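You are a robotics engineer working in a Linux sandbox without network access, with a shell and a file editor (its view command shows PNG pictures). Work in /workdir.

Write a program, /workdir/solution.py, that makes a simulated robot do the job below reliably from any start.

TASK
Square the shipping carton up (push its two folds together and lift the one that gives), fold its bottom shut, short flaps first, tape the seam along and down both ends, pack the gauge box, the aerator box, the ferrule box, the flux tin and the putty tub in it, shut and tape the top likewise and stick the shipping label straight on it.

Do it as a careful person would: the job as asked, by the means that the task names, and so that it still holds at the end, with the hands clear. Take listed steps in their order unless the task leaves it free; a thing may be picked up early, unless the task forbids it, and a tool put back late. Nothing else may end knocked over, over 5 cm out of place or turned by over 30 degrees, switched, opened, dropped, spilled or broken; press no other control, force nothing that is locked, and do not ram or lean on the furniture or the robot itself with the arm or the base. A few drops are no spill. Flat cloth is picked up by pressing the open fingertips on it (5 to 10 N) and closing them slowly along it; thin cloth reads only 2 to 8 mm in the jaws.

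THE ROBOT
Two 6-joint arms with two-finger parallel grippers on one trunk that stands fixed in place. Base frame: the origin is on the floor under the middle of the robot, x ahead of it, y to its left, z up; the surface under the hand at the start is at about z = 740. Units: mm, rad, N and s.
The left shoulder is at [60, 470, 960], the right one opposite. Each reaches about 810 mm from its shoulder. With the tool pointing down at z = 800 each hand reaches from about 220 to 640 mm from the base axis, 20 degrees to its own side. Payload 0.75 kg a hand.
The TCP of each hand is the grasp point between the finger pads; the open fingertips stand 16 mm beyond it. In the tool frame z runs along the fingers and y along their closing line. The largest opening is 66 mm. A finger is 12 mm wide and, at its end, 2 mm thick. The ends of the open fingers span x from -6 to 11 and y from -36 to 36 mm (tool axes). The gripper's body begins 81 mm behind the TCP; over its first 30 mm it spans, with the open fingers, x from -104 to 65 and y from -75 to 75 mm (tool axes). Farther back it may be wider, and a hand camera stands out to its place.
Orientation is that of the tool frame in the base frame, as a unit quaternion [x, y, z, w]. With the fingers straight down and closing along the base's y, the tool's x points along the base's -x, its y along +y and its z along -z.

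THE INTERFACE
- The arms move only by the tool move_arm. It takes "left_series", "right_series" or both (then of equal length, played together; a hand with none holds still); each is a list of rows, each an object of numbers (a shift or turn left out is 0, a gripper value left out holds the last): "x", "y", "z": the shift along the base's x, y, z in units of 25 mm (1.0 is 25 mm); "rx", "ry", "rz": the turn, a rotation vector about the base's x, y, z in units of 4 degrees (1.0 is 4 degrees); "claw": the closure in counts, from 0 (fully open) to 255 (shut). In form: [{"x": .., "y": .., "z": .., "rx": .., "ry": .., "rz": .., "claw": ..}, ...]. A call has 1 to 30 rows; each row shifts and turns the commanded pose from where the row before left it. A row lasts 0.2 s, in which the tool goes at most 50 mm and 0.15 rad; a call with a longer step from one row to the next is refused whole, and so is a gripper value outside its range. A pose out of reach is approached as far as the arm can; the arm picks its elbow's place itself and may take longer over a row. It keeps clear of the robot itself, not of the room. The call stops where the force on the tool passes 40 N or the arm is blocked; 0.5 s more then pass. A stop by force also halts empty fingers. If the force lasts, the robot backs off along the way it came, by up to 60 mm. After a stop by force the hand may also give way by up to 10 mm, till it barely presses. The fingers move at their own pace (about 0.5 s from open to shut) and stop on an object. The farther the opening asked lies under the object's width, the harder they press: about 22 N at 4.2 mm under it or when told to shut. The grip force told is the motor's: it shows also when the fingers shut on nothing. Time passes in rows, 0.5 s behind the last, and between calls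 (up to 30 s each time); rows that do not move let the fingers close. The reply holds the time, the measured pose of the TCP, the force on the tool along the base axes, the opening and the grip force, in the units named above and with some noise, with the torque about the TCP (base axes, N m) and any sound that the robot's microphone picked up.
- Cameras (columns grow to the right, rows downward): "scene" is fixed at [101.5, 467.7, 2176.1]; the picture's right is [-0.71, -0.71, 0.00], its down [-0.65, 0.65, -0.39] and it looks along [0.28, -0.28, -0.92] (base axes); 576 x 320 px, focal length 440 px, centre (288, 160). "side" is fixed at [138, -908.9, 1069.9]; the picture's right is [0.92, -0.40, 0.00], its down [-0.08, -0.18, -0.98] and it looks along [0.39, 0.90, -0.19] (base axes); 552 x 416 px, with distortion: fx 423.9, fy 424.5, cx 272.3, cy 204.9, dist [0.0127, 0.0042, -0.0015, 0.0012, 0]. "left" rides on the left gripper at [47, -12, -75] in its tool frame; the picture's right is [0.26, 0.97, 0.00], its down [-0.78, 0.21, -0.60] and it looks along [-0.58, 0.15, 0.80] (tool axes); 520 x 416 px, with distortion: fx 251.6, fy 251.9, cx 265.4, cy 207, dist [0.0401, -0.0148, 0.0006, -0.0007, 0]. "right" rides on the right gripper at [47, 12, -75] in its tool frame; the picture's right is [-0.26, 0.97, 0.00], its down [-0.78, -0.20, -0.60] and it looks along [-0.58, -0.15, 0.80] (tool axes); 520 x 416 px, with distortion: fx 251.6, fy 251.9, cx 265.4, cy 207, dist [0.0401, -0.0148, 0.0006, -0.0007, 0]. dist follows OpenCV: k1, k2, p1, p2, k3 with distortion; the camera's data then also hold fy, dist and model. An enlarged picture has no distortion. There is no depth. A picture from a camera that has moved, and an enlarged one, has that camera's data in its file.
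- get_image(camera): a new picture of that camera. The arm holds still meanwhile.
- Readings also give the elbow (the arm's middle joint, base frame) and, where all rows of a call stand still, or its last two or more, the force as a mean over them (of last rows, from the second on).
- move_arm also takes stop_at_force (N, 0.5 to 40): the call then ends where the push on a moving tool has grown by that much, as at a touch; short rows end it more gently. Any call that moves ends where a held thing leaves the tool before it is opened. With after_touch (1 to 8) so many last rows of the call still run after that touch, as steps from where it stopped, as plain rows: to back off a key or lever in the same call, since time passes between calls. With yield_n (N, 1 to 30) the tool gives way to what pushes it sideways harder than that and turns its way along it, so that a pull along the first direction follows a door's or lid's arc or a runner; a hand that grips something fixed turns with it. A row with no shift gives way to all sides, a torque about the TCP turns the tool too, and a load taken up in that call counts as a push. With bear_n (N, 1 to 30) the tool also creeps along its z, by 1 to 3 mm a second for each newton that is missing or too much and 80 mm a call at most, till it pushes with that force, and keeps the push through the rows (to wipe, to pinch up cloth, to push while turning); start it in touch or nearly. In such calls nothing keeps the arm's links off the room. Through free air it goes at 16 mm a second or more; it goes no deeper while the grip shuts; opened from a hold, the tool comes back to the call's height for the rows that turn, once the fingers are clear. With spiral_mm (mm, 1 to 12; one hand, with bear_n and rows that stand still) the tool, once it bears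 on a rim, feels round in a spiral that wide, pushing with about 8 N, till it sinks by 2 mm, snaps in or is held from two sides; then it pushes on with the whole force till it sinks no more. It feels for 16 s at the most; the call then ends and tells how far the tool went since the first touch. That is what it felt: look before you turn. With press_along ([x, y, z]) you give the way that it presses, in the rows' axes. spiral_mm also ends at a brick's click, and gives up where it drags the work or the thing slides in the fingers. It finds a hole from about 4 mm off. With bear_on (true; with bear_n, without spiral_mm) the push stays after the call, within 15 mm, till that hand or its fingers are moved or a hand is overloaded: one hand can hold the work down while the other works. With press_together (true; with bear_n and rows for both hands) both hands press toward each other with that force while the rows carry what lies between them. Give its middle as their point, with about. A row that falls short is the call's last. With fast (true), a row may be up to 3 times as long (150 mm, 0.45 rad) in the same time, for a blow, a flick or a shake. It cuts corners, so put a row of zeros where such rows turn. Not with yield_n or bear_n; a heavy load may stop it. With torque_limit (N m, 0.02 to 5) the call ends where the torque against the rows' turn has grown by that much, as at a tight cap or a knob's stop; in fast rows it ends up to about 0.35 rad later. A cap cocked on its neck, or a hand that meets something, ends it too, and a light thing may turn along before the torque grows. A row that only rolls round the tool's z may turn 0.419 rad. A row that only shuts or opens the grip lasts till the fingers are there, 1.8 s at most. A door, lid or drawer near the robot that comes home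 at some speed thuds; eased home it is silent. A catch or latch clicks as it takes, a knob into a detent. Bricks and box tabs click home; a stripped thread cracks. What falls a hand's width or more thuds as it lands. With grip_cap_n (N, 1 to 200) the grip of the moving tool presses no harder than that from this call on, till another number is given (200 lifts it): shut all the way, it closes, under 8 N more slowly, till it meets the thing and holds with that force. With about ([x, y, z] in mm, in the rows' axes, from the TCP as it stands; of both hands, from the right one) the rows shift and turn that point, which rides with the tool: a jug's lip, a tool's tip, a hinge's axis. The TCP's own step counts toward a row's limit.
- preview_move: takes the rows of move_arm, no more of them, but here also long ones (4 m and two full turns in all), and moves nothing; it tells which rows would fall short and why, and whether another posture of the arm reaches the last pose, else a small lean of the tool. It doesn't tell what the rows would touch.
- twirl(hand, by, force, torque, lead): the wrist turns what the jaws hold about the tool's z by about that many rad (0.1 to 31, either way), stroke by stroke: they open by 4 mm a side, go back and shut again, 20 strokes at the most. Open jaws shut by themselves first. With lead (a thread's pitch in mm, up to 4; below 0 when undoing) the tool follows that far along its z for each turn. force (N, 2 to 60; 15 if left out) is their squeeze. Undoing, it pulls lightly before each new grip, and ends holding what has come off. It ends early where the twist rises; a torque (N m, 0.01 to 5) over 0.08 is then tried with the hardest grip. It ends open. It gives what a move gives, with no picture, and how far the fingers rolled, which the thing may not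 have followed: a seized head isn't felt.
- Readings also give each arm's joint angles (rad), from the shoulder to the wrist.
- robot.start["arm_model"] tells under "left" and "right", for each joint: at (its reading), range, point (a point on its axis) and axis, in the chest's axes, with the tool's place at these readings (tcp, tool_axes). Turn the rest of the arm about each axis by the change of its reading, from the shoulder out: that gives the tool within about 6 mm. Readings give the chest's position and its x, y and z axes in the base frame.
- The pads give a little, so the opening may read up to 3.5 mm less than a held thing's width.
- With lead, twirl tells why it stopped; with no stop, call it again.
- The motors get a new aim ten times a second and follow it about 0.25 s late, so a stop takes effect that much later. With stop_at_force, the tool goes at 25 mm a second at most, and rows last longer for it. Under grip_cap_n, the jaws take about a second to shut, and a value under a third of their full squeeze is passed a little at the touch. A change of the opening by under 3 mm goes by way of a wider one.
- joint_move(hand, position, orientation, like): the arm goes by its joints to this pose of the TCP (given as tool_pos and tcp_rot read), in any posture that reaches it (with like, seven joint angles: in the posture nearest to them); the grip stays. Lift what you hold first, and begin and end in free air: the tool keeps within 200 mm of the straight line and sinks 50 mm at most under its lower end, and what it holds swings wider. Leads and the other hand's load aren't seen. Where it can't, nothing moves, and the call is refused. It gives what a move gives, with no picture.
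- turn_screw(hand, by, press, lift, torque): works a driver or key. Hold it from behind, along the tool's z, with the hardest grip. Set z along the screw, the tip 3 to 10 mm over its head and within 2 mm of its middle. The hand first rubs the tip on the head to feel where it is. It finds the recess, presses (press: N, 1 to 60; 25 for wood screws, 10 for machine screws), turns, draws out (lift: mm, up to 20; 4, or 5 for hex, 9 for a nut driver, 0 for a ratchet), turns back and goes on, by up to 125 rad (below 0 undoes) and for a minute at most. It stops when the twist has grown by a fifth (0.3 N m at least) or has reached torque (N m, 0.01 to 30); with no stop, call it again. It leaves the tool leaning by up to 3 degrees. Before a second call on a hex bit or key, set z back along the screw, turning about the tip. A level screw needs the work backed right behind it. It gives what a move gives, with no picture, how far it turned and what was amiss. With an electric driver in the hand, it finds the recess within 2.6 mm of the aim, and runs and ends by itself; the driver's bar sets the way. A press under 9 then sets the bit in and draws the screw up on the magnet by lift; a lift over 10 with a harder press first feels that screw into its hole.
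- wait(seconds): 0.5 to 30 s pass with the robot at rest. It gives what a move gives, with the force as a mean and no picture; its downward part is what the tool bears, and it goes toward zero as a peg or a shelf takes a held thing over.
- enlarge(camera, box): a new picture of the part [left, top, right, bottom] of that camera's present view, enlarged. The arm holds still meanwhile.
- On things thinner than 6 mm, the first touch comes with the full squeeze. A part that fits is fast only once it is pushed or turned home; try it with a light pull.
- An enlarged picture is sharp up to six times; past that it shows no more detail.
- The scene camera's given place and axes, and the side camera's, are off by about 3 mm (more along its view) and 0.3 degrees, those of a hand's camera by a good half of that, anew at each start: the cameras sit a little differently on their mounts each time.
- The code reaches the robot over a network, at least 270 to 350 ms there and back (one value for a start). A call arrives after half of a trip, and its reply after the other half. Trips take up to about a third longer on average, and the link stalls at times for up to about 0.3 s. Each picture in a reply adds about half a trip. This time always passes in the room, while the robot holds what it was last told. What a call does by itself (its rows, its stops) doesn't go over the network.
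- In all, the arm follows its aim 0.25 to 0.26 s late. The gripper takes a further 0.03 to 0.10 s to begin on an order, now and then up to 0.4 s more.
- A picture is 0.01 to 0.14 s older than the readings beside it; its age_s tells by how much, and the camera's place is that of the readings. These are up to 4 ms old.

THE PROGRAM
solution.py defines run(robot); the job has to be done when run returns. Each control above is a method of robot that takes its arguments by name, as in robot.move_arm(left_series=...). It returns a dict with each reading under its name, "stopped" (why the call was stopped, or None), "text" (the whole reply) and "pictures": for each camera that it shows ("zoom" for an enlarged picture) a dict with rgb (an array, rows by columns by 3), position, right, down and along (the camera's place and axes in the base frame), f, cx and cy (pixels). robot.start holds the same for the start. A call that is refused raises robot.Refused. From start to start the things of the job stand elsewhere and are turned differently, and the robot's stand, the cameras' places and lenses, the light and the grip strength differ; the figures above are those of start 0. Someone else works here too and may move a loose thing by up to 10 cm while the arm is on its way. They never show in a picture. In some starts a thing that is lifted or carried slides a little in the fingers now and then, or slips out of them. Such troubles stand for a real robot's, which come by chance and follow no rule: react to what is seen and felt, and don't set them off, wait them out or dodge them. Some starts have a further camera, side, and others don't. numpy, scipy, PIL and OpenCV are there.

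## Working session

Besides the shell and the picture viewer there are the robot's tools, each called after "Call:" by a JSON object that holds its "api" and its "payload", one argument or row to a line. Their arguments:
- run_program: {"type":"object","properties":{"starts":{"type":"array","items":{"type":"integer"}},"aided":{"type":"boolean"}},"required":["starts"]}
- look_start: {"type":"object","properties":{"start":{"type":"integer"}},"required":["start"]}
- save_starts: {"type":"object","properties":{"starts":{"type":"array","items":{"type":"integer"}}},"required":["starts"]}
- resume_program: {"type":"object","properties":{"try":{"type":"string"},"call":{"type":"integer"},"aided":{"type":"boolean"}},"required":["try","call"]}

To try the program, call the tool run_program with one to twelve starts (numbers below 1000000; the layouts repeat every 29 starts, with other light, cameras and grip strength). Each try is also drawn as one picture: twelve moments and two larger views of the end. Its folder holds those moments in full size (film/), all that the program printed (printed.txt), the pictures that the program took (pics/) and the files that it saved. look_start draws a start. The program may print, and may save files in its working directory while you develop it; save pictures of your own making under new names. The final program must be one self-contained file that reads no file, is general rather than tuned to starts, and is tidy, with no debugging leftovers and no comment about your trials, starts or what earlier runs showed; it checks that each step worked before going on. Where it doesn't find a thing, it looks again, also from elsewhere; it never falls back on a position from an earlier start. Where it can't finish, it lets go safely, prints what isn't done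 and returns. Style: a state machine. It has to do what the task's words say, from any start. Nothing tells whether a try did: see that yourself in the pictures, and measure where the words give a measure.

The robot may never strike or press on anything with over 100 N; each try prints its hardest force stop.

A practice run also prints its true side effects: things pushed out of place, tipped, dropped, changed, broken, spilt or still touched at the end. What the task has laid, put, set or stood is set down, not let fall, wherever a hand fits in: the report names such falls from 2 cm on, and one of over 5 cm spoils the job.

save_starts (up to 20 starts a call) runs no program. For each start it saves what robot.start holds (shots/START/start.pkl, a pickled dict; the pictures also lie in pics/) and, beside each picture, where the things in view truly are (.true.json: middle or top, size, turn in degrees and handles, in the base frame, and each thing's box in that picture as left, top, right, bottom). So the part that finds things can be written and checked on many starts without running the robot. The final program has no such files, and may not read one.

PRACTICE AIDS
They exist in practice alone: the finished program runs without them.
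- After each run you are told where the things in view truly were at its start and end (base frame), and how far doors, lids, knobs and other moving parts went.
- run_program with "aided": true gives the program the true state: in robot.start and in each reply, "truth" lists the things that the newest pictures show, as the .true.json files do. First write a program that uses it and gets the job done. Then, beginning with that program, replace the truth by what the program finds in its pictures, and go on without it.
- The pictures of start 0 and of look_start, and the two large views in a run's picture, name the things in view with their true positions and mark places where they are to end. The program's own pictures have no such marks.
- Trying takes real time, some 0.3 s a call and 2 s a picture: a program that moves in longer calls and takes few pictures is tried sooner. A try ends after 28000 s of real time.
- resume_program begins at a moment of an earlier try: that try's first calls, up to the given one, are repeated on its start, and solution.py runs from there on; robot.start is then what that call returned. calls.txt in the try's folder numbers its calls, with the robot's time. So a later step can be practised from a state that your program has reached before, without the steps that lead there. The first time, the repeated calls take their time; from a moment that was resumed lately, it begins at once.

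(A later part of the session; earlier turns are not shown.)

```bash
cd /workdir && for r in 066 067 068 069 070; do echo -n "$r: "; for d in runs/${r}_start*; do s=${d##*start}; echo -n "$((s%29)) "; done; echo; done; df -h /workdir | tail -1
```

```text
066: 18 
067: 17 18 20 24 25 26 27 28 2 3 6 7 
068: 27 28 2 3 6 7 17 18 20 24 25 26 
069: 6 18 26 0 1 4 5 8 9 10 11 12 
070: 13 14 15 16 19 21 22 23 1 4 8 12 
/dev/vda        252G  2.5G   79G   3% /
```

Call:
{"api": "run_program", "payload": {
  "starts": [211,217,219,225,207,203,205,206,208,210,212,213],
  "aided": true
}}

```text
start 211: the program ran to its end; ended at 1605 s after 700 calls; force stops 0; side effects: none; picture: runs/071_start211/film.png
truly, at the start (base frame, mm): gauge box middle [413.0, 167.0, 758.0], turned -170.0 degrees; shipping carton inside top [434.0, -56.0, 828.0], turned -100.0 degrees; aerator box middle [431.0, 379.0, 755.0], turned -165.0 degrees; ferrule box middle [511.0, 271.0, 754.0], turned 96.0 degrees; flux tin middle [609.0, 277.0, 752.0], turned -147.0 degrees; putty tub middle [645.0, 174.0, 759.0], turned 98.0 degrees; shipping label middle [708.0, -382.0, 815.0], turned -86.0 degrees; shipping carton back bottom flap middle [355.0, -214.0, 752.0], turned to 0.0 degrees (shut 90.0, open 0.0); shipping carton front bottom flap middle [386.0, -47.0, 742.0], turned to 0.0 degrees (shut 90.0, open 0.0); shipping carton left bottom flap middle [396.0, -13.0, 749.0], turned to 0.0 degrees (shut 90.0, open 0.0); shipping carton right bottom flap middle [352.0, -250.0, 745.0], turned to -0.0 degrees (shut 90.0, open 0.0); shipping carton back wall middle [447.0, -231.0, 752.0], turned to 178.0 degrees (shut 90.0, open 0.0); shipping carton left wall middle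 [484.0, -30.0, 749.0], turned to 2.0 degrees (shut 90.0, open 0.0); shipping carton right wall middle [441.0, -266.0, 745.0], turned to 2.0 degrees (shut 90.0, open 0.0); shipping carton left top flap middle [573.0, -46.0, 749.0], turned to 0.0 degrees (shut 90.0, open 0.0); shipping carton back top flap middle [539.0, -248.0, 752.0], turned to 0.0 degrees (shut 90.0, open 0.0)
truly, at the end (base frame, mm): shipping carton middle [358.0, -182.0, 792.0], turned 152.0 degrees; gauge box middle [375.0, -53.0, 765.0], turned -117.0 degrees; shipping carton inside top [398.0, -105.0, 748.0], turned 152.0 degrees; aerator box middle [439.0, -81.0, 761.0], turned -116.0 degrees; ferrule box middle [404.0, -145.0, 760.0], turned 64.0 degrees; flux tin middle [376.0, -54.0, 795.0], turned -145.0 degrees; putty tub middle [340.0, -125.0, 766.0], turned -21.0 degrees; shipping label middle [379.0, -139.0, 845.0], turned -117.0 degrees; shipping carton front top flap middle [378.0, -144.0, 843.0], turned to 90.2 degrees (shut 90.0, open 0.0); red tape gun middle [487.0, -485.0, 769.0], turned 17.0 degrees; shipping carton right top flap middle [326.0, -66.0, 839.0], turned to 89.9 degrees (shut 90.0, open 0.0); shipping carton left top flap middle [465.0, -142.0, 834.0], turned to 96.3 degrees (shut 90.0, open 0.0); shipping carton right wall middle [287.0, -47.0, 792.0], turned to 87.8 degrees (shut 90.0, open 0.0); shipping carton back top flap middle [413.0, -64.0, 843.0], turned to 90.1 degrees (shut 90.0, open 0.0); shipping carton left wall middle [503.0, -160.0, 792.0], turned to 87.8 degrees (shut 90.0, open 0.0); shipping carton right bottom flap middle [326.0, -66.0, 745.0], turned to 89.7 degrees (shut 90.0, open 0.0)
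truly, parts that move: shipping carton back bottom flap turns from 90 (shut) to 0 (open) degrees: 0 at the start, -1.6 to 90.4 on the way, 90 at the end; shipping carton front bottom flap turns from 90 (shut) to 0 (open) degrees: 0 at the start, -0.9 to 90.4 on the way, 90 at the end; shipping carton left bottom flap turns from 90 (shut) to 0 (open) degrees: 0 at the start, -18.8 to 156.4 on the way, 89.7 at the end; shipping carton right bottom flap turns from 90 (shut) to 0 (open) degrees: -0 at the start, -13.4 to 156.7 on the way, 89.7 at the end; shipping carton back wall turns from 90 (shut) to 0 (open) degrees: 178 at the start, 45 to 178 on the way, 92.2 at the end; shipping carton left wall turns from 90 (shut) to 0 (open) degrees: 2 at the start, 2 to 135 on the way, 87.8 at the end; shipping carton right wall turns from 90 (shut) to 0 (open) degrees: 2 at the start, 2 to 135 on the way, 87.8 at the end; shipping carton left top flap turns from 90 (shut) to 0 (open) degrees: 0 at the start, 0 to 157.9 on the way, 96.3 at the end
calibrate: a move was cut short: stopped (right hand): the arm was blocked (arm near the robot's body); the commanded pose

start 217: the program ran to its end; ended at 1812 s after 781 calls; force stops 0; side effects: none; picture: runs/071_start217/film.png
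truly, at the start (base frame, mm): shipping carton middle [439.0, -28.0, 742.0], turned -108.0 degrees; gauge box middle [635.0, 246.0, 758.0], turned -153.0 degrees; shipping carton inside top [396.0, -14.0, 828.0], turned -108.0 degrees; aerator box middle [495.0, 185.0, 755.0], turned -38.0 degrees; ferrule box middle [636.0, -88.0, 754.0], turned 3.0 degrees; flux tin middle [342.0, 251.0, 752.0], turned 134.0 degrees; putty tub middle [498.0, 357.0, 759.0], turned 68.0 degrees; shipping label middle [598.0, -273.0, 815.0], turned -105.0 degrees; shipping carton left bottom flap middle [364.0, 33.0, 749.0], turned to 0.0 degrees (shut 90.0, open 0.0); shipping carton front bottom flap middle [349.0, 0.0, 742.0], turned to 0.0 degrees (shut 90.0, open 0.0); shipping carton left wall middle [449.0, 6.0, 749.0], turned to 2.0 degrees (shut 90.0, open 0.0); red tape gun middle [444.0, -491.0, 769.0], turned 10.0 degrees; shipping carton left top flap middle [535.0, -22.0, 749.0], turned to 0.0 degrees (shut 90.0, open 0.0); shipping carton front top flap middle [528.0, -56.0, 742.0], turned to 0.0 degrees (shut 90.0, open 0.0); shipping carton back bottom flap middle [298.0, -161.0, 752.0], turned to 0.0 degrees (shut 90.0, open 0.0)
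truly, at the end (base frame, mm): shipping carton middle [349.0, -138.0, 792.0], turned 159.0 degrees; gauge box middle [350.0, -12.0, 765.0], turned -112.0 degrees; shipping carton inside top [380.0, -57.0, 748.0], turned 159.0 degrees; aerator box middle [416.0, -27.0, 761.0], turned 70.0 degrees; ferrule box middle [387.0, -95.0, 760.0], turned 71.0 degrees; flux tin middle [350.0, -10.0, 795.0], turned -157.0 degrees; putty tub middle [325.0, -81.0, 766.0], turned -44.0 degrees; shipping label middle [366.0, -92.0, 845.0], turned -111.0 degrees; red tape gun middle [445.0, -491.0, 769.0], turned 10.0 degrees; shipping carton front top flap middle [364.0, -98.0, 843.0], turned to 90.1 degrees (shut 90.0, open 0.0); shipping carton right top flap middle [304.0, -26.0, 839.0], turned to 89.8 degrees (shut 90.0, open 0.0); shipping carton left top flap middle [450.0, -86.0, 835.0], turned to 95.5 degrees (shut 90.0, open 0.0); shipping carton front bottom flap middle [364.0, -98.0, 742.0], turned to 90.0 degrees (shut 90.0, open 0.0); shipping carton right wall middle [264.0, -12.0, 792.0], turned to 87.8 degrees (shut 90.0, open 0.0); shipping carton back top flap middle [390.0, -14.0, 843.0], turned to 90.1 degrees (shut 90.0, open 0.0)
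truly, parts that move: shipping carton left bottom flap turns from 90 (shut) to 0 (open) degrees: 0 at the start, -17 to 157.3 on the way, 89.7 at the end; shipping carton front bottom flap turns from 90 (shut) to 0 (open) degrees: 0 at the start, 0 to 90.4 on the way, 90 at the end; shipping carton left wall turns from 90 (shut) to 0 (open) degrees: 2 at the start, 2 to 135 on the way, 87.8 at the end; shipping carton left top flap turns from 90 (shut) to 0 (open) degrees: 0 at the start, 0 to 156.7 on the way, 95.5 at the end; shipping carton front top flap turns from 90 (shut) to 0 (open) degrees: 0 at the start, -100.1 to 90.4 on the way, 90.1 at the end; shipping carton back bottom flap turns from 90 (shut) to 0 (open) degrees: 0 at the start, 0 to 90.5 on the way, 90 at the end; shipping carton right bottom flap turns from 90 (shut) to 0 (open) degrees: -0 at the start, -14.2 to 162.7 on the way, 89.7 at the end; shipping carton back wall turns from 90 (shut) to 0 (open) degrees: 178 at the start, 45 to 178 on the way, 92.2 at the end

start 219: the program ran to its end; ended at 1773 s after 769 calls; force stops 0; side effects: none; picture: runs/071_start219/film.png
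truly, at the start (base frame, mm): shipping carton middle [425.0, 85.0, 742.0], turned -90.0 degrees; gauge box middle [422.0, 314.0, 758.0], turned -143.0 degrees; shipping carton inside top [380.0, 85.0, 828.0], turned -90.0 degrees; aerator box middle [537.0, 458.0, 755.0], turned 135.0 degrees; ferrule box middle [648.0, 235.0, 754.0], turned 143.0 degrees; flux tin middle [658.0, 333.0, 752.0], turned 55.0 degrees; putty tub middle [618.0, 110.0, 759.0], turned -19.0 degrees; shipping label middle [645.0, -275.0, 815.0], turned -90.0 degrees; shipping carton back bottom flap middle [331.0, -85.0, 752.0], turned to 0.0 degrees (shut 90.0, open 0.0); shipping carton back wall middle [425.0, -85.0, 752.0], turned to 178.0 degrees (shut 90.0, open 0.0); shipping carton right bottom flap middle [335.0, -120.0, 745.0], turned to -0.0 degrees (shut 90.0, open 0.0); shipping carton right wall middle [425.0, -120.0, 745.0], turned to 2.0 degrees (shut 90.0, open 0.0); shipping carton front bottom flap middle [331.0, 85.0, 742.0], turned to 0.0 degrees (shut 90.0, open 0.0); shipping carton back top flap middle [519.0, -85.0, 752.0], turned to 0.0 degrees (shut 90.0, open 0.0); shipping carton left bottom flap middle [335.0, 120.0, 749.0], turned to 0.0 degrees (shut 90.0, open 0.0); shipping carton right top flap middle [515.0, -120.0, 745.0], turned to -0.0 degrees (shut 90.0, open 0.0)
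truly, at the end (base frame, mm): shipping carton middle [355.0, -170.0, 792.0], turned 153.0 degrees; gauge box middle [373.0, -43.0, 765.0], turned -117.0 degrees; shipping carton inside top [395.0, -93.0, 748.0], turned 153.0 degrees; aerator box middle [437.0, -68.0, 761.0], turned 64.0 degrees; ferrule box middle [403.0, -129.0, 760.0], turned -117.0 degrees; flux tin middle [372.0, -43.0, 795.0], turned 119.0 degrees; shipping label middle [376.0, -127.0, 845.0], turned -117.0 degrees; red tape gun middle [443.0, -386.0, 769.0], turned 18.0 degrees; shipping carton front top flap middle [375.0, -132.0, 843.0], turned to 90.2 degrees (shut 90.0, open 0.0); shipping carton right top flap middle [323.0, -54.0, 839.0], turned to 89.9 degrees (shut 90.0, open 0.0); shipping carton left top flap middle [462.0, -129.0, 835.0], turned to 95.2 degrees (shut 90.0, open 0.0); shipping carton right wall middle [284.0, -36.0, 792.0], turned to 87.9 degrees (shut 90.0, open 0.0); shipping carton back top flap middle [410.0, -52.0, 843.0], turned to 90.1 degrees (shut 90.0, open 0.0); shipping carton left wall middle [501.0, -148.0, 792.0], turned to 87.9 degrees (shut 90.0, open 0.0); shipping carton left bottom flap middle [462.0, -129.0, 745.0], turned to 89.7 degrees (shut 90.0, open 0.0)
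truly, parts that move: shipping carton back bottom flap turns from 90 (shut) to 0 (open) degrees: 0 at the start, -1.5 to 90.4 on the way, 90 at the end; shipping carton back wall turns from 90 (shut) to 0 (open) degrees: 178 at the start, 45 to 178 on the way, 92.1 at the end; shipping carton right bottom flap turns from 90 (shut) to 0 (open) degrees: -0 at the start, -13.4 to 157.5 on the way, 89.8 at the end; shipping carton right wall turns from 90 (shut) to 0 (open) degrees: 2 at the start, 2 to 135 on the way, 87.9 at the end; shipping carton front bottom flap turns from 90 (shut) to 0 (open) degrees: 0 at the start, -0.3 to 90.4 on the way, 90 at the end; shipping carton back top flap turns from 90 (shut) to 0 (open) degrees: 0 at the start, -102 to 90.3 on the way, 90.1 at the end; shipping carton left bottom flap turns from 90 (shut) to 0 (open) degrees: 0 at the start, -18.6 to 157.1 on the way, 89.7 at the end; shipping carton right top flap turns from 90 (shut) to 0 (open) degrees: -0 at the start, -0.2 to 111 on the way, 89.9 at the end
pack: the fingers missed the aerator box
take_gun: the tape gun does not keep its place
take_gun: the tape gun does not keep its place

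start 225: the program ran to its end; ended at 545 s after 257 calls; force stops 1, the hardest at 40 N; side effects: none; picture: runs/071_start225/film.png
truly, at the start (base frame, mm): shipping carton middle [425.0, 100.0, 742.0], turned -87.0 degrees; gauge box middle [403.0, 310.0, 758.0], turned -20.0 degrees; shipping carton inside top [380.0, 97.0, 828.0], turned -87.0 degrees; aerator box middle [434.0, 407.0, 755.0], turned -100.0 degrees; ferrule box middle [318.0, 434.0, 754.0], turned -66.0 degrees; flux tin middle [612.0, 287.0, 752.0], turned -71.0 degrees; putty tub middle [663.0, 98.0, 759.0], turned -145.0 degrees; shipping label middle [667.0, -279.0, 815.0], turned -98.0 degrees; red tape gun middle [444.0, -391.0, 769.0], turned 10.0 degrees; shipping carton left wall middle [423.0, 135.0, 749.0], turned to 2.0 degrees (shut 90.0, open 0.0); shipping carton left top flap middle [513.0, 139.0, 749.0], turned to 0.0 degrees (shut 90.0, open 0.0); shipping carton left bottom flap middle [333.0, 130.0, 749.0], turned to 0.0 degrees (shut 90.0, open 0.0); shipping carton front top flap middle [518.0, 104.0, 742.0], turned to 0.0 degrees (shut 90.0, open 0.0)
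truly, at the end (base frame, mm): shipping carton middle [422.0, 157.0, 760.0], turned -79.0 degrees; gauge box middle [458.0, 311.0, 758.0], turned -16.0 degrees; shipping carton inside top [379.0, 136.0, 845.0], turned -79.0 degrees; aerator box middle [434.0, 407.0, 755.0], turned -100.0 degrees; ferrule box middle [318.0, 434.0, 754.0], turned -66.0 degrees; flux tin middle [320.0, 352.0, 752.0], turned 18.0 degrees; putty tub middle [503.0, 473.0, 759.0], turned -55.0 degrees; shipping label middle [667.0, -279.0, 815.0], turned -98.0 degrees; shipping carton left bottom flap middle [314.0, 232.0, 860.0], turned to 0.0 degrees (shut 90.0, open 0.0); shipping carton left wall middle [403.0, 249.0, 861.0], turned to 80.4 degrees (shut 90.0, open 0.0); shipping carton left top flap middle [491.0, 265.0, 863.0], turned to 0.9 degrees (shut 90.0, open 0.0); shipping carton back bottom flap middle [336.0, 87.0, 924.0], turned to 0.1 degrees (shut 90.0, open 0.0); red tape gun middle [444.0, -391.0, 769.0], turned 10.0 degrees; shipping carton back wall middle [428.0, 104.0, 926.0], turned to 99.6 degrees (shut 90.0, open 0.0); shipping carton front bottom flap middle [330.0, 140.0, 759.0], turned to 0.9 degrees (shut 90.0, open 0.0); shipping carton back top flap middle [521.0, 121.0, 928.0], turned to 0.1 degrees (shut 90.0, open 0.0)
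truly, parts that move: shipping carton left wall turns from 90 (shut) to 0 (open) degrees: 2 at the start, 2 to 135 on the way, 80.4 at the end; shipping carton left top flap turns from 90 (shut) to 0 (open) degrees: 0 at the start, 0 to 0.9 on the way, 0.9 at the end; shipping carton left bottom flap turns from 90 (shut) to 0 (open) degrees: 0 at the start, 0 to 0 on the way, 0 at the end; shipping carton front top flap turns from 90 (shut) to 0 (open) degrees: 0 at the start, 0 to 0.2 on the way, 0.2 at the end; shipping carton front bottom flap turns from 90 (shut) to 0 (open) degrees: 0 at the start, 0 to 0.9 on the way, 0.9 at the end; shipping carton back bottom flap turns from 90 (shut) to 0 (open) degrees: 0 at the start, 0 to 0.1 on the way, 0.1 at the end; shipping carton back wall turns from 90 (shut) to 0 (open) degrees: 178 at the start, 45 to 178 on the way, 99.6 at the end; shipping carton back top flap turns from 90 (shut) to 0 (open) degrees: 0 at the start, 0 to 0.1 on the way, 0.1 at the end
clear: the fingers missed the gauge box
square: a move was cut short: stopped in row 14 (right hand): the force on the tool passed its limit at 40 N (the readin
square: the carton has slipped from under the fingers
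square: the right arm has no good way to do the next move
square: the right arm has no good way to do the next move
square: the right arm has no good way to do the next move
square: the right arm has no good way to do the next move
square: the right arm has no good way to do the next move
square: the right arm has no good way to do the next move
Not done: squaring the carton up
Not done: folding its bottom
Not done: taping its bottom
Not done: packing the five items
Not done: folding its top
Not done: taping its top
Not done: sticking the label on

start 207: the program ran to its end; ended at 1612 s after 685 calls; force stops 1, the hardest at 42 N; side effects: none; picture: runs/071_start207/film.png
truly, at the start (base frame, mm): shipping carton middle [445.0, -24.0, 742.0], turned -98.0 degrees; gauge box middle [410.0, 257.0, 758.0], turned -125.0 degrees; shipping carton inside top [401.0, -18.0, 828.0], turned -98.0 degrees; aerator box middle [541.0, 210.0, 755.0], turned 96.0 degrees; ferrule box middle [617.0, 213.0, 754.0], turned -108.0 degrees; flux tin middle [385.0, 354.0, 752.0], turned 176.0 degrees; putty tub middle [562.0, 388.0, 759.0], turned 41.0 degrees; shipping label middle [764.0, -389.0, 815.0], turned -72.0 degrees; shipping carton front bottom flap middle [352.0, -11.0, 742.0], turned to 0.0 degrees (shut 90.0, open 0.0); shipping carton left bottom flap middle [361.0, 23.0, 749.0], turned to 0.0 degrees (shut 90.0, open 0.0); shipping carton back bottom flap middle [329.0, -179.0, 752.0], turned to 0.0 degrees (shut 90.0, open 0.0); shipping carton left wall middle [450.0, 11.0, 749.0], turned to 2.0 degrees (shut 90.0, open 0.0); shipping carton back wall middle [422.0, -192.0, 752.0], turned to 178.0 degrees (shut 90.0, open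 0.0); shipping carton left top flap middle [539.0, -2.0, 749.0], turned to 0.0 degrees (shut 90.0, open 0.0); shipping carton front top flap middle [538.0, -37.0, 742.0], turned to 0.0 degrees (shut 90.0, open 0.0); shipping carton back top flap middle [515.0, -205.0, 752.0], turned to 0.0 degrees (shut 90.0, open 0.0)
truly, at the end (base frame, mm): shipping carton middle [357.0, -179.0, 792.0], turned 153.0 degrees; gauge box middle [375.0, -54.0, 765.0], turned -117.0 degrees; shipping carton inside top [396.0, -102.0, 748.0], turned 153.0 degrees; aerator box middle [436.0, -82.0, 761.0], turned -118.0 degrees; ferrule box middle [403.0, -147.0, 760.0], turned 63.0 degrees; flux tin middle [376.0, -54.0, 795.0], turned -122.0 degrees; putty tub middle [342.0, -123.0, 766.0], turned -106.0 degrees; shipping label middle [380.0, -139.0, 845.0], turned -117.0 degrees; shipping carton front top flap middle [376.0, -140.0, 843.0], turned to 90.2 degrees (shut 90.0, open 0.0); red tape gun middle [488.0, -483.0, 769.0], turned 17.0 degrees; shipping carton right top flap middle [326.0, -65.0, 839.0], turned to 89.9 degrees (shut 90.0, open 0.0); shipping carton left top flap middle [466.0, -137.0, 835.0], turned to 95.1 degrees (shut 90.0, open 0.0); shipping carton front bottom flap middle [376.0, -140.0, 742.0], turned to 90.0 degrees (shut 90.0, open 0.0); shipping carton right wall middle [287.0, -46.0, 792.0], turned to 89.6 degrees (shut 90.0, open 0.0); shipping carton back top flap middle [415.0, -62.0, 843.0], turned to 90.1 degrees (shut 90.0, open 0.0); shipping carton left wall middle [504.0, -157.0, 792.0], turned to 89.6 degrees (shut 90.0, open 0.0)
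truly, parts that move: shipping carton front bottom flap turns from 90 (shut) to 0 (open) degrees: 0 at the start, -1.5 to 90.8 on the way, 90 at the end; shipping carton left bottom flap turns from 90 (shut) to 0 (open) degrees: 0 at the start, -18.1 to 158 on the way, 89.7 at the end; shipping carton back bottom flap turns from 90 (shut) to 0 (open) degrees: 0 at the start, -1.8 to 90.8 on the way, 90 at the end; shipping carton left wall turns from 90 (shut) to 0 (open) degrees: 2 at the start, 2 to 135 on the way, 89.6 at the end; shipping carton back wall turns from 90 (shut) to 0 (open) degrees: 178 at the start, 45 to 178 on the way, 90.4 at the end; shipping carton left top flap turns from 90 (shut) to 0 (open) degrees: 0 at the start, 0 to 156 on the way, 95.1 at the end; shipping carton front top flap turns from 90 (shut) to 0 (open) degrees: 0 at the start, -104.8 to 90.7 on the way, 90.2 at the end; shipping carton back top flap turns from 90 (shut) to 0 (open) degrees: 0 at the start, -102.6 to 90.3 on the way, 90.1 at the end
slide: a move was cut short: stopped in row 3 (right hand): the force on the tool passed its limit at 42 N (the reading

start 203: the program ran to its end; ended at 1652 s after 688 calls; force stops 0; side effects: none; picture: runs/071_start203/film.png
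truly, at the start (base frame, mm): shipping carton middle [379.0, 128.0, 742.0], turned -83.0 degrees; gauge box middle [425.0, 324.0, 758.0], turned -163.0 degrees; shipping carton inside top [335.0, 122.0, 828.0], turned -83.0 degrees; aerator box middle [404.0, 440.0, 755.0], turned 118.0 degrees; ferrule box middle [682.0, 135.0, 754.0], turned -167.0 degrees; flux tin middle [520.0, 387.0, 752.0], turned -3.0 degrees; putty tub middle [704.0, 331.0, 759.0], turned 142.0 degrees; shipping label middle [733.0, -315.0, 815.0], turned -121.0 degrees; shipping carton back wall middle [399.0, -41.0, 752.0], turned to 178.0 degrees (shut 90.0, open 0.0); shipping carton back bottom flap middle [306.0, -52.0, 752.0], turned to 0.0 degrees (shut 90.0, open 0.0); shipping carton right bottom flap middle [314.0, -87.0, 745.0], turned to -0.0 degrees (shut 90.0, open 0.0); shipping carton right wall middle [404.0, -76.0, 745.0], turned to 2.0 degrees (shut 90.0, open 0.0); shipping carton back top flap middle [493.0, -29.0, 752.0], turned to 0.0 degrees (shut 90.0, open 0.0); shipping carton right top flap middle [493.0, -65.0, 745.0], turned to -0.0 degrees (shut 90.0, open 0.0); shipping carton front bottom flap middle [286.0, 117.0, 742.0], turned to 0.0 degrees (shut 90.0, open 0.0); shipping carton left bottom flap middle [285.0, 152.0, 749.0], turned to 0.0 degrees (shut 90.0, open 0.0)
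truly, at the end (base frame, mm): shipping carton middle [349.0, -167.0, 792.0], turned 152.0 degrees; gauge box middle [374.0, -41.0, 765.0], turned -118.0 degrees; shipping carton inside top [390.0, -91.0, 748.0], turned 152.0 degrees; aerator box middle [436.0, -69.0, 761.0], turned 60.0 degrees; ferrule box middle [402.0, -131.0, 760.0], turned 60.0 degrees; flux tin middle [372.0, -45.0, 795.0], turned 29.0 degrees; putty tub middle [347.0, -113.0, 765.0], turned 25.0 degrees; shipping label middle [375.0, -124.0, 845.0], turned -118.0 degrees; shipping carton front top flap middle [370.0, -129.0, 843.0], turned to 90.2 degrees (shut 90.0, open 0.0); red tape gun middle [493.0, -434.0, 769.0], turned 18.0 degrees; shipping carton right top flap middle [323.0, -56.0, 839.0], turned to 89.9 degrees (shut 90.0, open 0.0); shipping carton left top flap middle [463.0, -129.0, 834.0], turned to 96.4 degrees (shut 90.0, open 0.0); shipping carton front bottom flap middle [370.0, -129.0, 742.0], turned to 90.0 degrees (shut 90.0, open 0.0); shipping carton right wall middle [285.0, -34.0, 792.0], turned to 91.6 degrees (shut 90.0, open 0.0); shipping carton back top flap middle [415.0, -55.0, 843.0], turned to 90.1 degrees (shut 90.0, open 0.0); shipping carton left wall middle [500.0, -150.0, 792.0], turned to 91.6 degrees (shut 90.0, open 0.0)
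truly, parts that move: shipping carton back wall turns from 90 (shut) to 0 (open) degrees: 178 at the start, 45 to 178 on the way, 88.4 at the end; shipping carton back bottom flap turns from 90 (shut) to 0 (open) degrees: 0 at the start, -20.3 to 90.4 on the way, 90 at the end; shipping carton right bottom flap turns from 90 (shut) to 0 (open) degrees: -0 at the start, -13.9 to 159.8 on the way, 89.7 at the end; shipping carton right wall turns from 90 (shut) to 0 (open) degrees: 2 at the start, 2 to 135 on the way, 91.6 at the end; shipping carton back top flap turns from 90 (shut) to 0 (open) degrees: 0 at the start, -102.4 to 90.3 on the way, 90.1 at the end; shipping carton right top flap turns from 90 (shut) to 0 (open) degrees: -0 at the start, -0 to 111 on the way, 89.9 at the end; shipping carton front bottom flap turns from 90 (shut) to 0 (open) degrees: 0 at the start, -44 to 90.5 on the way, 90 at the end; shipping carton left bottom flap turns from 90 (shut) to 0 (open) degrees: 0 at the start, -18.2 to 158.7 on the way, 89.7 at the end

start 205: the program ran to its end; ended at 1606 s after 689 calls; force stops 0; side effects: none; picture: runs/071_start205/film.png
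truly, at the start (base frame, mm): shipping carton middle [432.0, -112.0, 742.0], turned -66.0 degrees; gauge box middle [388.0, 145.0, 758.0], turned 128.0 degrees; shipping carton inside top [392.0, -131.0, 828.0], turned -66.0 degrees; aerator box middle [390.0, 324.0, 755.0], turned 160.0 degrees; ferrule box middle [617.0, 134.0, 754.0], turned -163.0 degrees; flux tin middle [497.0, 313.0, 752.0], turned -87.0 degrees; putty tub middle [528.0, 186.0, 759.0], turned -20.0 degrees; shipping label middle [685.0, -446.0, 815.0], turned -101.0 degrees; shipping carton left bottom flap middle [336.0, -117.0, 749.0], turned to 0.0 degrees (shut 90.0, open 0.0); shipping carton front bottom flap middle [347.0, -151.0, 742.0], turned to 0.0 degrees (shut 90.0, open 0.0); shipping carton left wall middle [418.0, -80.0, 749.0], turned to 2.0 degrees (shut 90.0, open 0.0); shipping carton left top flap middle [500.0, -43.0, 749.0], turned to 0.0 degrees (shut 90.0, open 0.0); shipping carton back bottom flap middle [417.0, -306.0, 752.0], turned to 0.0 degrees (shut 90.0, open 0.0); shipping carton front top flap middle [518.0, -74.0, 742.0], turned to 0.0 degrees (shut 90.0, open 0.0); shipping carton back wall middle [502.0, -267.0, 752.0], turned to 178.0 degrees (shut 90.0, open 0.0); shipping carton right bottom flap middle [435.0, -336.0, 745.0], turned to -0.0 degrees (shut 90.0, open 0.0)
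truly, at the end (base frame, mm): shipping carton middle [360.0, -167.0, 792.0], turned 152.0 degrees; gauge box middle [382.0, -40.0, 765.0], turned 62.0 degrees; shipping carton inside top [401.0, -91.0, 748.0], turned 152.0 degrees; aerator box middle [445.0, -64.0, 761.0], turned 64.0 degrees; ferrule box middle [409.0, -128.0, 760.0], turned 63.0 degrees; flux tin middle [380.0, -41.0, 795.0], turned -25.0 degrees; putty tub middle [346.0, -109.0, 766.0], turned -137.0 degrees; shipping label middle [384.0, -125.0, 845.0], turned -118.0 degrees; shipping carton front top flap middle [381.0, -129.0, 843.0], turned to 90.2 degrees (shut 90.0, open 0.0); red tape gun middle [443.0, -544.0, 769.0], turned 10.0 degrees; shipping carton right top flap middle [330.0, -51.0, 839.0], turned to 89.9 degrees (shut 90.0, open 0.0); shipping carton left top flap middle [468.0, -127.0, 836.0], turned to 94.4 degrees (shut 90.0, open 0.0); shipping carton front bottom flap middle [381.0, -129.0, 742.0], turned to 90.0 degrees (shut 90.0, open 0.0); shipping carton right wall middle [291.0, -32.0, 792.0], turned to 88.2 degrees (shut 90.0, open 0.0); shipping carton back top flap middle [417.0, -50.0, 843.0], turned to 90.1 degrees (shut 90.0, open 0.0); shipping carton left wall middle [507.0, -146.0, 792.0], turned to 88.2 degrees (shut 90.0, open 0.0)
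truly, parts that move: shipping carton left bottom flap turns from 90 (shut) to 0 (open) degrees: 0 at the start, -18.7 to 155.9 on the way, 89.7 at the end; shipping carton front bottom flap turns from 90 (shut) to 0 (open) degrees: 0 at the start, -3.2 to 90.4 on the way, 90 at the end; shipping carton left wall turns from 90 (shut) to 0 (open) degrees: 2 at the start, 2 to 135 on the way, 88.2 at the end; shipping carton left top flap turns from 90 (shut) to 0 (open) degrees: 0 at the start, 0 to 157.6 on the way, 94.4 at the end; shipping carton back bottom flap turns from 90 (shut) to 0 (open) degrees: 0 at the start, -3.4 to 90.5 on the way, 90 at the end; shipping carton front top flap turns from 90 (shut) to 0 (open) degrees: 0 at the start, -104.1 to 90.4 on the way, 90.2 at the end; shipping carton back wall turns from 90 (shut) to 0 (open) degrees: 178 at the start, 45 to 178 on the way, 91.8 at the end; shipping carton right bottom flap turns from 90 (shut) to 0 (open) degrees: -0 at the start, -12.9 to 160.2 on the way, 89.7 at the end

start 206: the program ran to its end; ended at 479 s after 233 calls; force stops 3, the hardest at 40 N; side effects: none; picture: runs/071_start206/film.png
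truly, at the start (base frame, mm): shipping carton middle [452.0, 60.0, 742.0], turned -105.0 degrees; gauge box middle [454.0, 269.0, 758.0], turned -134.0 degrees; shipping carton inside top [409.0, 72.0, 828.0], turned -105.0 degrees; aerator box middle [305.0, 434.0, 755.0], turned 174.0 degrees; ferrule box middle [653.0, 153.0, 754.0], turned 51.0 degrees; flux tin middle [407.0, 416.0, 752.0], turned 152.0 degrees; putty tub middle [514.0, 388.0, 759.0], turned 75.0 degrees; shipping label middle [682.0, -294.0, 815.0], turned -99.0 degrees; shipping carton back bottom flap middle [318.0, -80.0, 752.0], turned to 0.0 degrees (shut 90.0, open 0.0); shipping carton front bottom flap middle [361.0, 84.0, 742.0], turned to 0.0 degrees (shut 90.0, open 0.0); shipping carton left bottom flap middle [374.0, 117.0, 749.0], turned to 0.0 degrees (shut 90.0, open 0.0); shipping carton back wall middle [409.0, -104.0, 752.0], turned to 178.0 degrees (shut 90.0, open 0.0); shipping carton right bottom flap middle [313.0, -115.0, 745.0], turned to -0.0 degrees (shut 90.0, open 0.0); shipping carton left wall middle [461.0, 94.0, 749.0], turned to 2.0 degrees (shut 90.0, open 0.0); shipping carton back top flap middle [500.0, -128.0, 752.0], turned to 0.0 degrees (shut 90.0, open 0.0); shipping carton front top flap middle [543.0, 37.0, 742.0], turned to 0.0 degrees (shut 90.0, open 0.0)
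truly, at the end (base frame, mm): shipping carton middle [463.0, 113.0, 742.0], turned -104.0 degrees; gauge box middle [302.0, 344.0, 758.0], turned -89.0 degrees; shipping carton inside top [420.0, 124.0, 828.0], turned -104.0 degrees; aerator box middle [305.0, 434.0, 755.0], turned 174.0 degrees; ferrule box middle [381.0, 329.0, 754.0], turned 91.0 degrees; flux tin middle [407.0, 416.0, 752.0], turned 152.0 degrees; putty tub middle [514.0, 388.0, 759.0], turned 75.0 degrees; shipping label middle [682.0, -294.0, 815.0], turned -99.0 degrees; shipping carton left bottom flap middle [401.0, 235.0, 827.0], turned to -0.9 degrees (shut 90.0, open 0.0); shipping carton back bottom flap middle [363.0, 99.0, 911.0], turned to 0.2 degrees (shut 90.0, open 0.0); red tape gun middle [444.0, -391.0, 769.0], turned 10.0 degrees; shipping carton left wall middle [488.0, 213.0, 827.0], turned to 77.1 degrees (shut 90.0, open 0.0); shipping carton front bottom flap middle [372.0, 135.0, 742.0], turned to 0.5 degrees (shut 90.0, open 0.0); shipping carton back wall middle [454.0, 76.0, 911.0], turned to 102.9 degrees (shut 90.0, open 0.0); shipping carton left top flap middle [575.0, 191.0, 827.0], turned to 0.2 degrees (shut 90.0, open 0.0)
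truly, parts that move: shipping carton back bottom flap turns from 90 (shut) to 0 (open) degrees: 0 at the start, 0 to 0.2 on the way, 0.2 at the end; shipping carton front bottom flap turns from 90 (shut) to 0 (open) degrees: 0 at the start, 0 to 1.1 on the way, 0.5 at the end; shipping carton left bottom flap turns from 90 (shut) to 0 (open) degrees: 0 at the start, -1 to 0.2 on the way, -0.9 at the end; shipping carton back wall turns from 90 (shut) to 0 (open) degrees: 178 at the start, 46.5 to 178 on the way, 102.9 at the end; shipping carton right bottom flap turns from 90 (shut) to 0 (open) degrees: -0 at the start, -0.2 to -0 on the way, -0 at the end; shipping carton left wall turns from 90 (shut) to 0 (open) degrees: 2 at the start, 2 to 133.5 on the way, 77.1 at the end; shipping carton back top flap turns from 90 (shut) to 0 (open) degrees: 0 at the start, 0 to 0.2 on the way, 0.2 at the end; shipping carton front top flap turns from 90 (shut) to 0 (open) degrees: 0 at the start, -0.1 to 0.1 on the way, 0 at the end
square: a move was cut short: stopped in row 14 (left hand): the force on the tool passed its limit at 40 N (the reading
square: a move was cut short: stopped in row 7 (right hand): the force on the tool passed its limit at 40 N (the reading
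square: the right arm has no good way to do the next move
square: the right arm has no good way to do the next move
square: the right arm has no good way to do the next move
square: the right arm has no good way to do the next move
square: the right arm has no good way to do the next move
square: the right arm has no good way to do the next move
Not done: squaring the carton up
Not done: folding its bottom
Not done: taping its bottom
Not done: packing the five items
Not done: folding its top
Not done: taping its top
Not done: sticking the label on

start 208: the program ran to its end; ended at 1670 s after 711 calls; force stops 0; side effects: none; picture: runs/071_start208/film.png
truly, at the start (base frame, mm): shipping carton middle [386.0, -5.0, 742.0], turned -81.0 degrees; gauge box middle [640.0, 77.0, 758.0], turned 161.0 degrees; shipping carton inside top [342.0, -11.0, 828.0], turned -81.0 degrees; aerator box middle [339.0, 270.0, 755.0], turned 48.0 degrees; ferrule box middle [490.0, 203.0, 754.0], turned 148.0 degrees; flux tin middle [441.0, 349.0, 752.0], turned 111.0 degrees; putty tub middle [606.0, 197.0, 759.0], turned 171.0 degrees; shipping label middle [670.0, -406.0, 815.0], turned -64.0 degrees; shipping carton front bottom flap middle [293.0, -19.0, 742.0], turned to 0.0 degrees (shut 90.0, open 0.0); shipping carton left bottom flap middle [292.0, 16.0, 749.0], turned to 0.0 degrees (shut 90.0, open 0.0); shipping carton back bottom flap middle [319.0, -187.0, 752.0], turned to 0.0 degrees (shut 90.0, open 0.0); shipping carton left wall middle [381.0, 30.0, 749.0], turned to 2.0 degrees (shut 90.0, open 0.0); shipping carton back wall middle [412.0, -172.0, 752.0], turned to 178.0 degrees (shut 90.0, open 0.0); shipping carton front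 top flap middle [479.0, 10.0, 742.0], turned to 0.0 degrees (shut 90.0, open 0.0); shipping carton left top flap middle [469.0, 44.0, 749.0], turned to 0.0 degrees (shut 90.0, open 0.0); shipping carton back top flap middle [505.0, -158.0, 752.0], turned to 0.0 degrees (shut 90.0, open 0.0)
truly, at the end (base frame, mm): shipping carton middle [368.0, -160.0, 792.0], turned 153.0 degrees; gauge box middle [386.0, -32.0, 765.0], turned 63.0 degrees; shipping carton inside top [408.0, -83.0, 748.0], turned 153.0 degrees; aerator box middle [449.0, -59.0, 761.0], turned 63.0 degrees; ferrule box middle [416.0, -122.0, 760.0], turned -117.0 degrees; flux tin middle [388.0, -29.0, 795.0], turned 174.0 degrees; putty tub middle [352.0, -99.0, 766.0], turned 54.0 degrees; shipping label middle [391.0, -120.0, 845.0], turned -117.0 degrees; red tape gun middle [448.0, -493.0, 769.0], turned 11.0 degrees; shipping carton front top flap middle [388.0, -122.0, 843.0], turned to 90.2 degrees (shut 90.0, open 0.0); shipping carton right top flap middle [336.0, -45.0, 839.0], turned to 89.9 degrees (shut 90.0, open 0.0); shipping carton left top flap middle [475.0, -120.0, 835.0], turned to 95.1 degrees (shut 90.0, open 0.0); shipping carton front bottom flap middle [388.0, -122.0, 742.0], turned to 90.0 degrees (shut 90.0, open 0.0); shipping carton right wall middle [297.0, -26.0, 792.0], turned to 88.1 degrees (shut 90.0, open 0.0); shipping carton back top flap middle [423.0, -42.0, 843.0], turned to 90.1 degrees (shut 90.0, open 0.0); shipping carton left wall middle [514.0, -138.0, 792.0], turned to 88.1 degrees (shut 90.0, open 0.0)
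truly, parts that move: shipping carton front bottom flap turns from 90 (shut) to 0 (open) degrees: 0 at the start, -1.5 to 90.4 on the way, 90 at the end; shipping carton left bottom flap turns from 90 (shut) to 0 (open) degrees: 0 at the start, -18.7 to 156.3 on the way, 89.7 at the end; shipping carton back bottom flap turns from 90 (shut) to 0 (open) degrees: 0 at the start, -1.9 to 90.5 on the way, 90 at the end; shipping carton left wall turns from 90 (shut) to 0 (open) degrees: 2 at the start, 2 to 135 on the way, 88.1 at the end; shipping carton back wall turns from 90 (shut) to 0 (open) degrees: 178 at the start, 45 to 178 on the way, 91.9 at the end; shipping carton front top flap turns from 90 (shut) to 0 (open) degrees: 0 at the start, -98.8 to 90.4 on the way, 90.2 at the end; shipping carton left top flap turns from 90 (shut) to 0 (open) degrees: 0 at the start, -0.1 to 156 on the way, 95.1 at the end; shipping carton back top flap turns from 90 (shut) to 0 (open) degrees: 0 at the start, -101.3 to 90.3 on the way, 90.1 at the end
pack: the fingers missed the aerator box

start 210: the program ran to its end; ended at 1591 s after 684 calls; force stops 0; side effects: none; picture: runs/071_start210/film.png
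truly, at the start (base frame, mm): shipping carton middle [475.0, 35.0, 742.0], turned -90.0 degrees; gauge box middle [387.0, 424.0, 758.0], turned 47.0 degrees; shipping carton inside top [430.0, 35.0, 828.0], turned -90.0 degrees; aerator box middle [664.0, 185.0, 755.0], turned -111.0 degrees; ferrule box middle [496.0, 188.0, 754.0], turned 176.0 degrees; flux tin middle [501.0, 453.0, 752.0], turned 144.0 degrees; putty tub middle [329.0, 314.0, 759.0], turned 79.0 degrees; shipping label middle [695.0, -325.0, 815.0], turned -90.0 degrees; shipping carton front bottom flap middle [381.0, 35.0, 742.0], turned to 0.0 degrees (shut 90.0, open 0.0); shipping carton back bottom flap middle [381.0, -135.0, 752.0], turned to 0.0 degrees (shut 90.0, open 0.0); shipping carton left bottom flap middle [385.0, 70.0, 749.0], turned to 0.0 degrees (shut 90.0, open 0.0); shipping carton right bottom flap middle [385.0, -170.0, 745.0], turned to -0.0 degrees (shut 90.0, open 0.0); shipping carton back wall middle [475.0, -135.0, 752.0], turned to 178.0 degrees (shut 90.0, open 0.0); shipping carton left wall middle [475.0, 70.0, 749.0], turned to 2.0 degrees (shut 90.0, open 0.0); shipping carton right wall middle [475.0, -170.0, 745.0], turned to 2.0 degrees (shut 90.0, open 0.0); shipping carton front top flap middle [569.0, 35.0, 742.0], turned to 0.0 degrees (shut 90.0, open 0.0)
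truly, at the end (base frame, mm): shipping carton middle [365.0, -175.0, 792.0], turned 152.0 degrees; gauge box middle [387.0, -47.0, 765.0], turned 62.0 degrees; shipping carton inside top [406.0, -98.0, 748.0], turned 152.0 degrees; aerator box middle [449.0, -75.0, 761.0], turned -117.0 degrees; ferrule box middle [413.0, -140.0, 760.0], turned 63.0 degrees; flux tin middle [386.0, -47.0, 795.0], turned 176.0 degrees; putty tub middle [349.0, -121.0, 766.0], turned -38.0 degrees; shipping label middle [387.0, -131.0, 845.0], turned -117.0 degrees; shipping carton front top flap middle [386.0, -137.0, 843.0], turned to 90.2 degrees (shut 90.0, open 0.0); red tape gun middle [488.0, -431.0, 769.0], turned 18.0 degrees; shipping carton right top flap middle [336.0, -61.0, 839.0], turned to 90.0 degrees (shut 90.0, open 0.0); shipping carton left top flap middle [474.0, -135.0, 836.0], turned to 94.1 degrees (shut 90.0, open 0.0); shipping carton front bottom flap middle [386.0, -137.0, 742.0], turned to 90.0 degrees (shut 90.0, open 0.0); shipping carton right wall middle [297.0, -41.0, 792.0], turned to 89.2 degrees (shut 90.0, open 0.0); shipping carton back top flap middle [424.0, -59.0, 843.0], turned to 90.2 degrees (shut 90.0, open 0.0); shipping carton left wall middle [513.0, -154.0, 792.0], turned to 89.2 degrees (shut 90.0, open 0.0)
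truly, parts that move: shipping carton front bottom flap turns from 90 (shut) to 0 (open) degrees: 0 at the start, -1.5 to 90.8 on the way, 90 at the end; shipping carton back bottom flap turns from 90 (shut) to 0 (open) degrees: 0 at the start, -2.2 to 90.8 on the way, 90 at the end; shipping carton left bottom flap turns from 90 (shut) to 0 (open) degrees: 0 at the start, -19.5 to 158.1 on the way, 89.7 at the end; shipping carton right bottom flap turns from 90 (shut) to 0 (open) degrees: -0 at the start, -14.7 to 165.1 on the way, 89.7 at the end; shipping carton back wall turns from 90 (shut) to 0 (open) degrees: 178 at the start, 45 to 178 on the way, 90.8 at the end; shipping carton left wall turns from 90 (shut) to 0 (open) degrees: 2 at the start, 2 to 135 on the way, 89.2 at the end; shipping carton right wall turns from 90 (shut) to 0 (open) degrees: 2 at the start, 2 to 135 on the way, 89.2 at the end; shipping carton front top flap turns from 90 (shut) to 0 (open) degrees: 0 at the start, -103.2 to 90.5 on the way, 90.2 at the end
clear: the aerator box has slipped out of the fingers
take_gun: a move was cut short: stopped in row 9 (right hand): the held thing left the tool; the commanded pose is now the

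start 212: the program ran to its end; ended at 1721 s after 766 calls; force stops 0; side effects: none; picture: runs/071_start212/film.png
truly, at the start (base frame, mm): shipping carton middle [414.0, -94.0, 742.0], turned -96.0 degrees; gauge box middle [512.0, 193.0, 758.0], turned 1.0 degrees; shipping carton inside top [369.0, -90.0, 828.0], turned -96.0 degrees; aerator box middle [374.0, 309.0, 755.0], turned 62.0 degrees; ferrule box middle [340.0, 104.0, 754.0], turned 164.0 degrees; flux tin middle [611.0, -72.0, 752.0], turned -44.0 degrees; putty tub middle [505.0, 291.0, 759.0], turned -85.0 degrees; shipping label middle [676.0, -457.0, 815.0], turned -104.0 degrees; shipping carton back wall middle [396.0, -263.0, 752.0], turned to 178.0 degrees (shut 90.0, open 0.0); shipping carton back bottom flap middle [303.0, -253.0, 752.0], turned to 0.0 degrees (shut 90.0, open 0.0); shipping carton front bottom flap middle [321.0, -84.0, 742.0], turned to 0.0 degrees (shut 90.0, open 0.0); shipping carton left wall middle [418.0, -59.0, 749.0], turned to 2.0 degrees (shut 90.0, open 0.0); shipping carton back top flap middle [489.0, -273.0, 752.0], turned to 0.0 degrees (shut 90.0, open 0.0); shipping carton left bottom flap middle [328.0, -50.0, 749.0], turned to 0.0 degrees (shut 90.0, open 0.0); shipping carton front top flap middle [507.0, -104.0, 742.0], turned to 0.0 degrees (shut 90.0, open 0.0); shipping carton left top flap middle [507.0, -69.0, 749.0], turned to 0.0 degrees (shut 90.0, open 0.0)
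truly, at the end (base frame, mm): shipping carton middle [354.0, -169.0, 792.0], turned 152.0 degrees; gauge box middle [373.0, -42.0, 765.0], turned -118.0 degrees; shipping carton inside top [395.0, -92.0, 748.0], turned 152.0 degrees; aerator box middle [437.0, -71.0, 762.0], turned -117.0 degrees; ferrule box middle [400.0, -136.0, 760.0], turned -116.0 degrees; flux tin middle [373.0, -43.0, 795.0], turned 18.0 degrees; putty tub middle [339.0, -112.0, 766.0], turned 156.0 degrees; shipping label middle [377.0, -124.0, 845.0], turned -118.0 degrees; shipping carton front top flap middle [375.0, -131.0, 843.0], turned to 90.2 degrees (shut 90.0, open 0.0); red tape gun middle [441.0, -593.0, 769.0], turned 10.0 degrees; shipping carton right top flap middle [323.0, -53.0, 839.0], turned to 89.9 degrees (shut 90.0, open 0.0); shipping carton left top flap middle [461.0, -129.0, 835.0], turned to 95.9 degrees (shut 90.0, open 0.0); shipping carton front bottom flap middle [375.0, -131.0, 742.0], turned to 90.0 degrees (shut 90.0, open 0.0); shipping carton right wall middle [285.0, -34.0, 792.0], turned to 87.8 degrees (shut 90.0, open 0.0); shipping carton back top flap middle [410.0, -51.0, 843.0], turned to 90.1 degrees (shut 90.0, open 0.0); shipping carton left wall middle [500.0, -148.0, 792.0], turned to 87.8 degrees (shut 90.0, open 0.0)
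truly, parts that move: shipping carton back wall turns from 90 (shut) to 0 (open) degrees: 178 at the start, 45 to 178 on the way, 92.2 at the end; shipping carton back bottom flap turns from 90 (shut) to 0 (open) degrees: 0 at the start, -0.8 to 90.4 on the way, 90 at the end; shipping carton front bottom flap turns from 90 (shut) to 0 (open) degrees: 0 at the start, -0.6 to 90.4 on the way, 90 at the end; shipping carton left wall turns from 90 (shut) to 0 (open) degrees: 2 at the start, 2 to 135 on the way, 87.8 at the end; shipping carton back top flap turns from 90 (shut) to 0 (open) degrees: 0 at the start, -101.2 to 90.3 on the way, 90.1 at the end; shipping carton left bottom flap turns from 90 (shut) to 0 (open) degrees: 0 at the start, -18.2 to 153.9 on the way, 89.7 at the end; shipping carton front top flap turns from 90 (shut) to 0 (open) degrees: 0 at the start, -104.3 to 90.4 on the way, 90.2 at the end; shipping carton left top flap turns from 90 (shut) to 0 (open) degrees: 0 at the start, 0 to 157.4 on the way, 95.9 at the end
clear: the fingers missed the ferrule box
stow_gun: a move was cut short: stopped in row 1 (right hand): the held thing left the tool; the commanded pose is now the
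take_gun: a move was cut short: stopped in row 9 (right hand): the held thing left the tool; the commanded pose is now the

start 213: the program ran to its end; ended at 1590 s after 671 calls; force stops 0; side effects: none; picture: runs/071_start213/film.png
truly, at the start (base frame, mm): shipping carton middle [425.0, -15.0, 742.0], turned -90.0 degrees; gauge box middle [327.0, 349.0, 758.0], turned 58.0 degrees; shipping carton inside top [380.0, -15.0, 828.0], turned -90.0 degrees; aerator box middle [602.0, 144.0, 755.0], turned -162.0 degrees; ferrule box middle [319.0, 196.0, 754.0], turned 95.0 degrees; flux tin middle [473.0, 355.0, 752.0], turned -165.0 degrees; putty tub middle [606.0, -27.0, 759.0], turned 12.0 degrees; shipping label middle [645.0, -375.0, 815.0], turned -90.0 degrees; shipping carton back bottom flap middle [331.0, -185.0, 752.0], turned to 0.0 degrees (shut 90.0, open 0.0); shipping carton back wall middle [425.0, -185.0, 752.0], turned to 178.0 degrees (shut 90.0, open 0.0); shipping carton front bottom flap middle [331.0, -15.0, 742.0], turned to 0.0 degrees (shut 90.0, open 0.0); shipping carton left bottom flap middle [335.0, 20.0, 749.0], turned to 0.0 degrees (shut 90.0, open 0.0); shipping carton left wall middle [425.0, 20.0, 749.0], turned to 2.0 degrees (shut 90.0, open 0.0); shipping carton back top flap middle [519.0, -185.0, 752.0], turned to 0.0 degrees (shut 90.0, open 0.0); shipping carton front top flap middle [519.0, -15.0, 742.0], turned to 0.0 degrees (shut 90.0, open 0.0); shipping carton left top flap middle [515.0, 20.0, 749.0], turned to 0.0 degrees (shut 90.0, open 0.0)
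truly, at the end (base frame, mm): shipping carton middle [365.0, -173.0, 792.0], turned 152.0 degrees; gauge box middle [385.0, -44.0, 765.0], turned 62.0 degrees; shipping carton inside top [406.0, -96.0, 748.0], turned 152.0 degrees; aerator box middle [449.0, -72.0, 761.0], turned -117.0 degrees; ferrule box middle [414.0, -139.0, 760.0], turned 64.0 degrees; flux tin middle [386.0, -45.0, 795.0], turned -104.0 degrees; putty tub middle [349.0, -113.0, 766.0], turned -137.0 degrees; shipping label middle [389.0, -131.0, 845.0], turned -119.0 degrees; shipping carton front top flap middle [386.0, -134.0, 843.0], turned to 90.2 degrees (shut 90.0, open 0.0); red tape gun middle [441.0, -491.0, 769.0], turned 10.0 degrees; shipping carton right top flap middle [335.0, -56.0, 839.0], turned to 89.9 degrees (shut 90.0, open 0.0); shipping carton left top flap middle [472.0, -133.0, 836.0], turned to 93.7 degrees (shut 90.0, open 0.0); shipping carton front bottom flap middle [386.0, -134.0, 742.0], turned to 90.0 degrees (shut 90.0, open 0.0); shipping carton right wall middle [296.0, -37.0, 792.0], turned to 87.9 degrees (shut 90.0, open 0.0); shipping carton back top flap middle [421.0, -55.0, 843.0], turned to 90.1 degrees (shut 90.0, open 0.0); shipping carton left wall middle [511.0, -152.0, 792.0], turned to 87.9 degrees (shut 90.0, open 0.0)
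truly, parts that move: shipping carton back bottom flap turns from 90 (shut) to 0 (open) degrees: 0 at the start, -4.1 to 90.4 on the way, 90 at the end; shipping carton back wall turns from 90 (shut) to 0 (open) degrees: 178 at the start, 45 to 178 on the way, 92.1 at the end; shipping carton front bottom flap turns from 90 (shut) to 0 (open) degrees: 0 at the start, -3.2 to 90.4 on the way, 90 at the end; shipping carton left bottom flap turns from 90 (shut) to 0 (open) degrees: 0 at the start, -19.1 to 155.2 on the way, 89.7 at the end; shipping carton left wall turns from 90 (shut) to 0 (open) degrees: 2 at the start, 2 to 135 on the way, 87.9 at the end; shipping carton back top flap turns from 90 (shut) to 0 (open) degrees: 0 at the start, -104.3 to 90.3 on the way, 90.1 at the end; shipping carton front top flap turns from 90 (shut) to 0 (open) degrees: 0 at the start, -104 to 90.4 on the way, 90.2 at the end; shipping carton left top flap turns from 90 (shut) to 0 (open) degrees: 0 at the start, 0 to 157 on the way, 93.7 at the end
```

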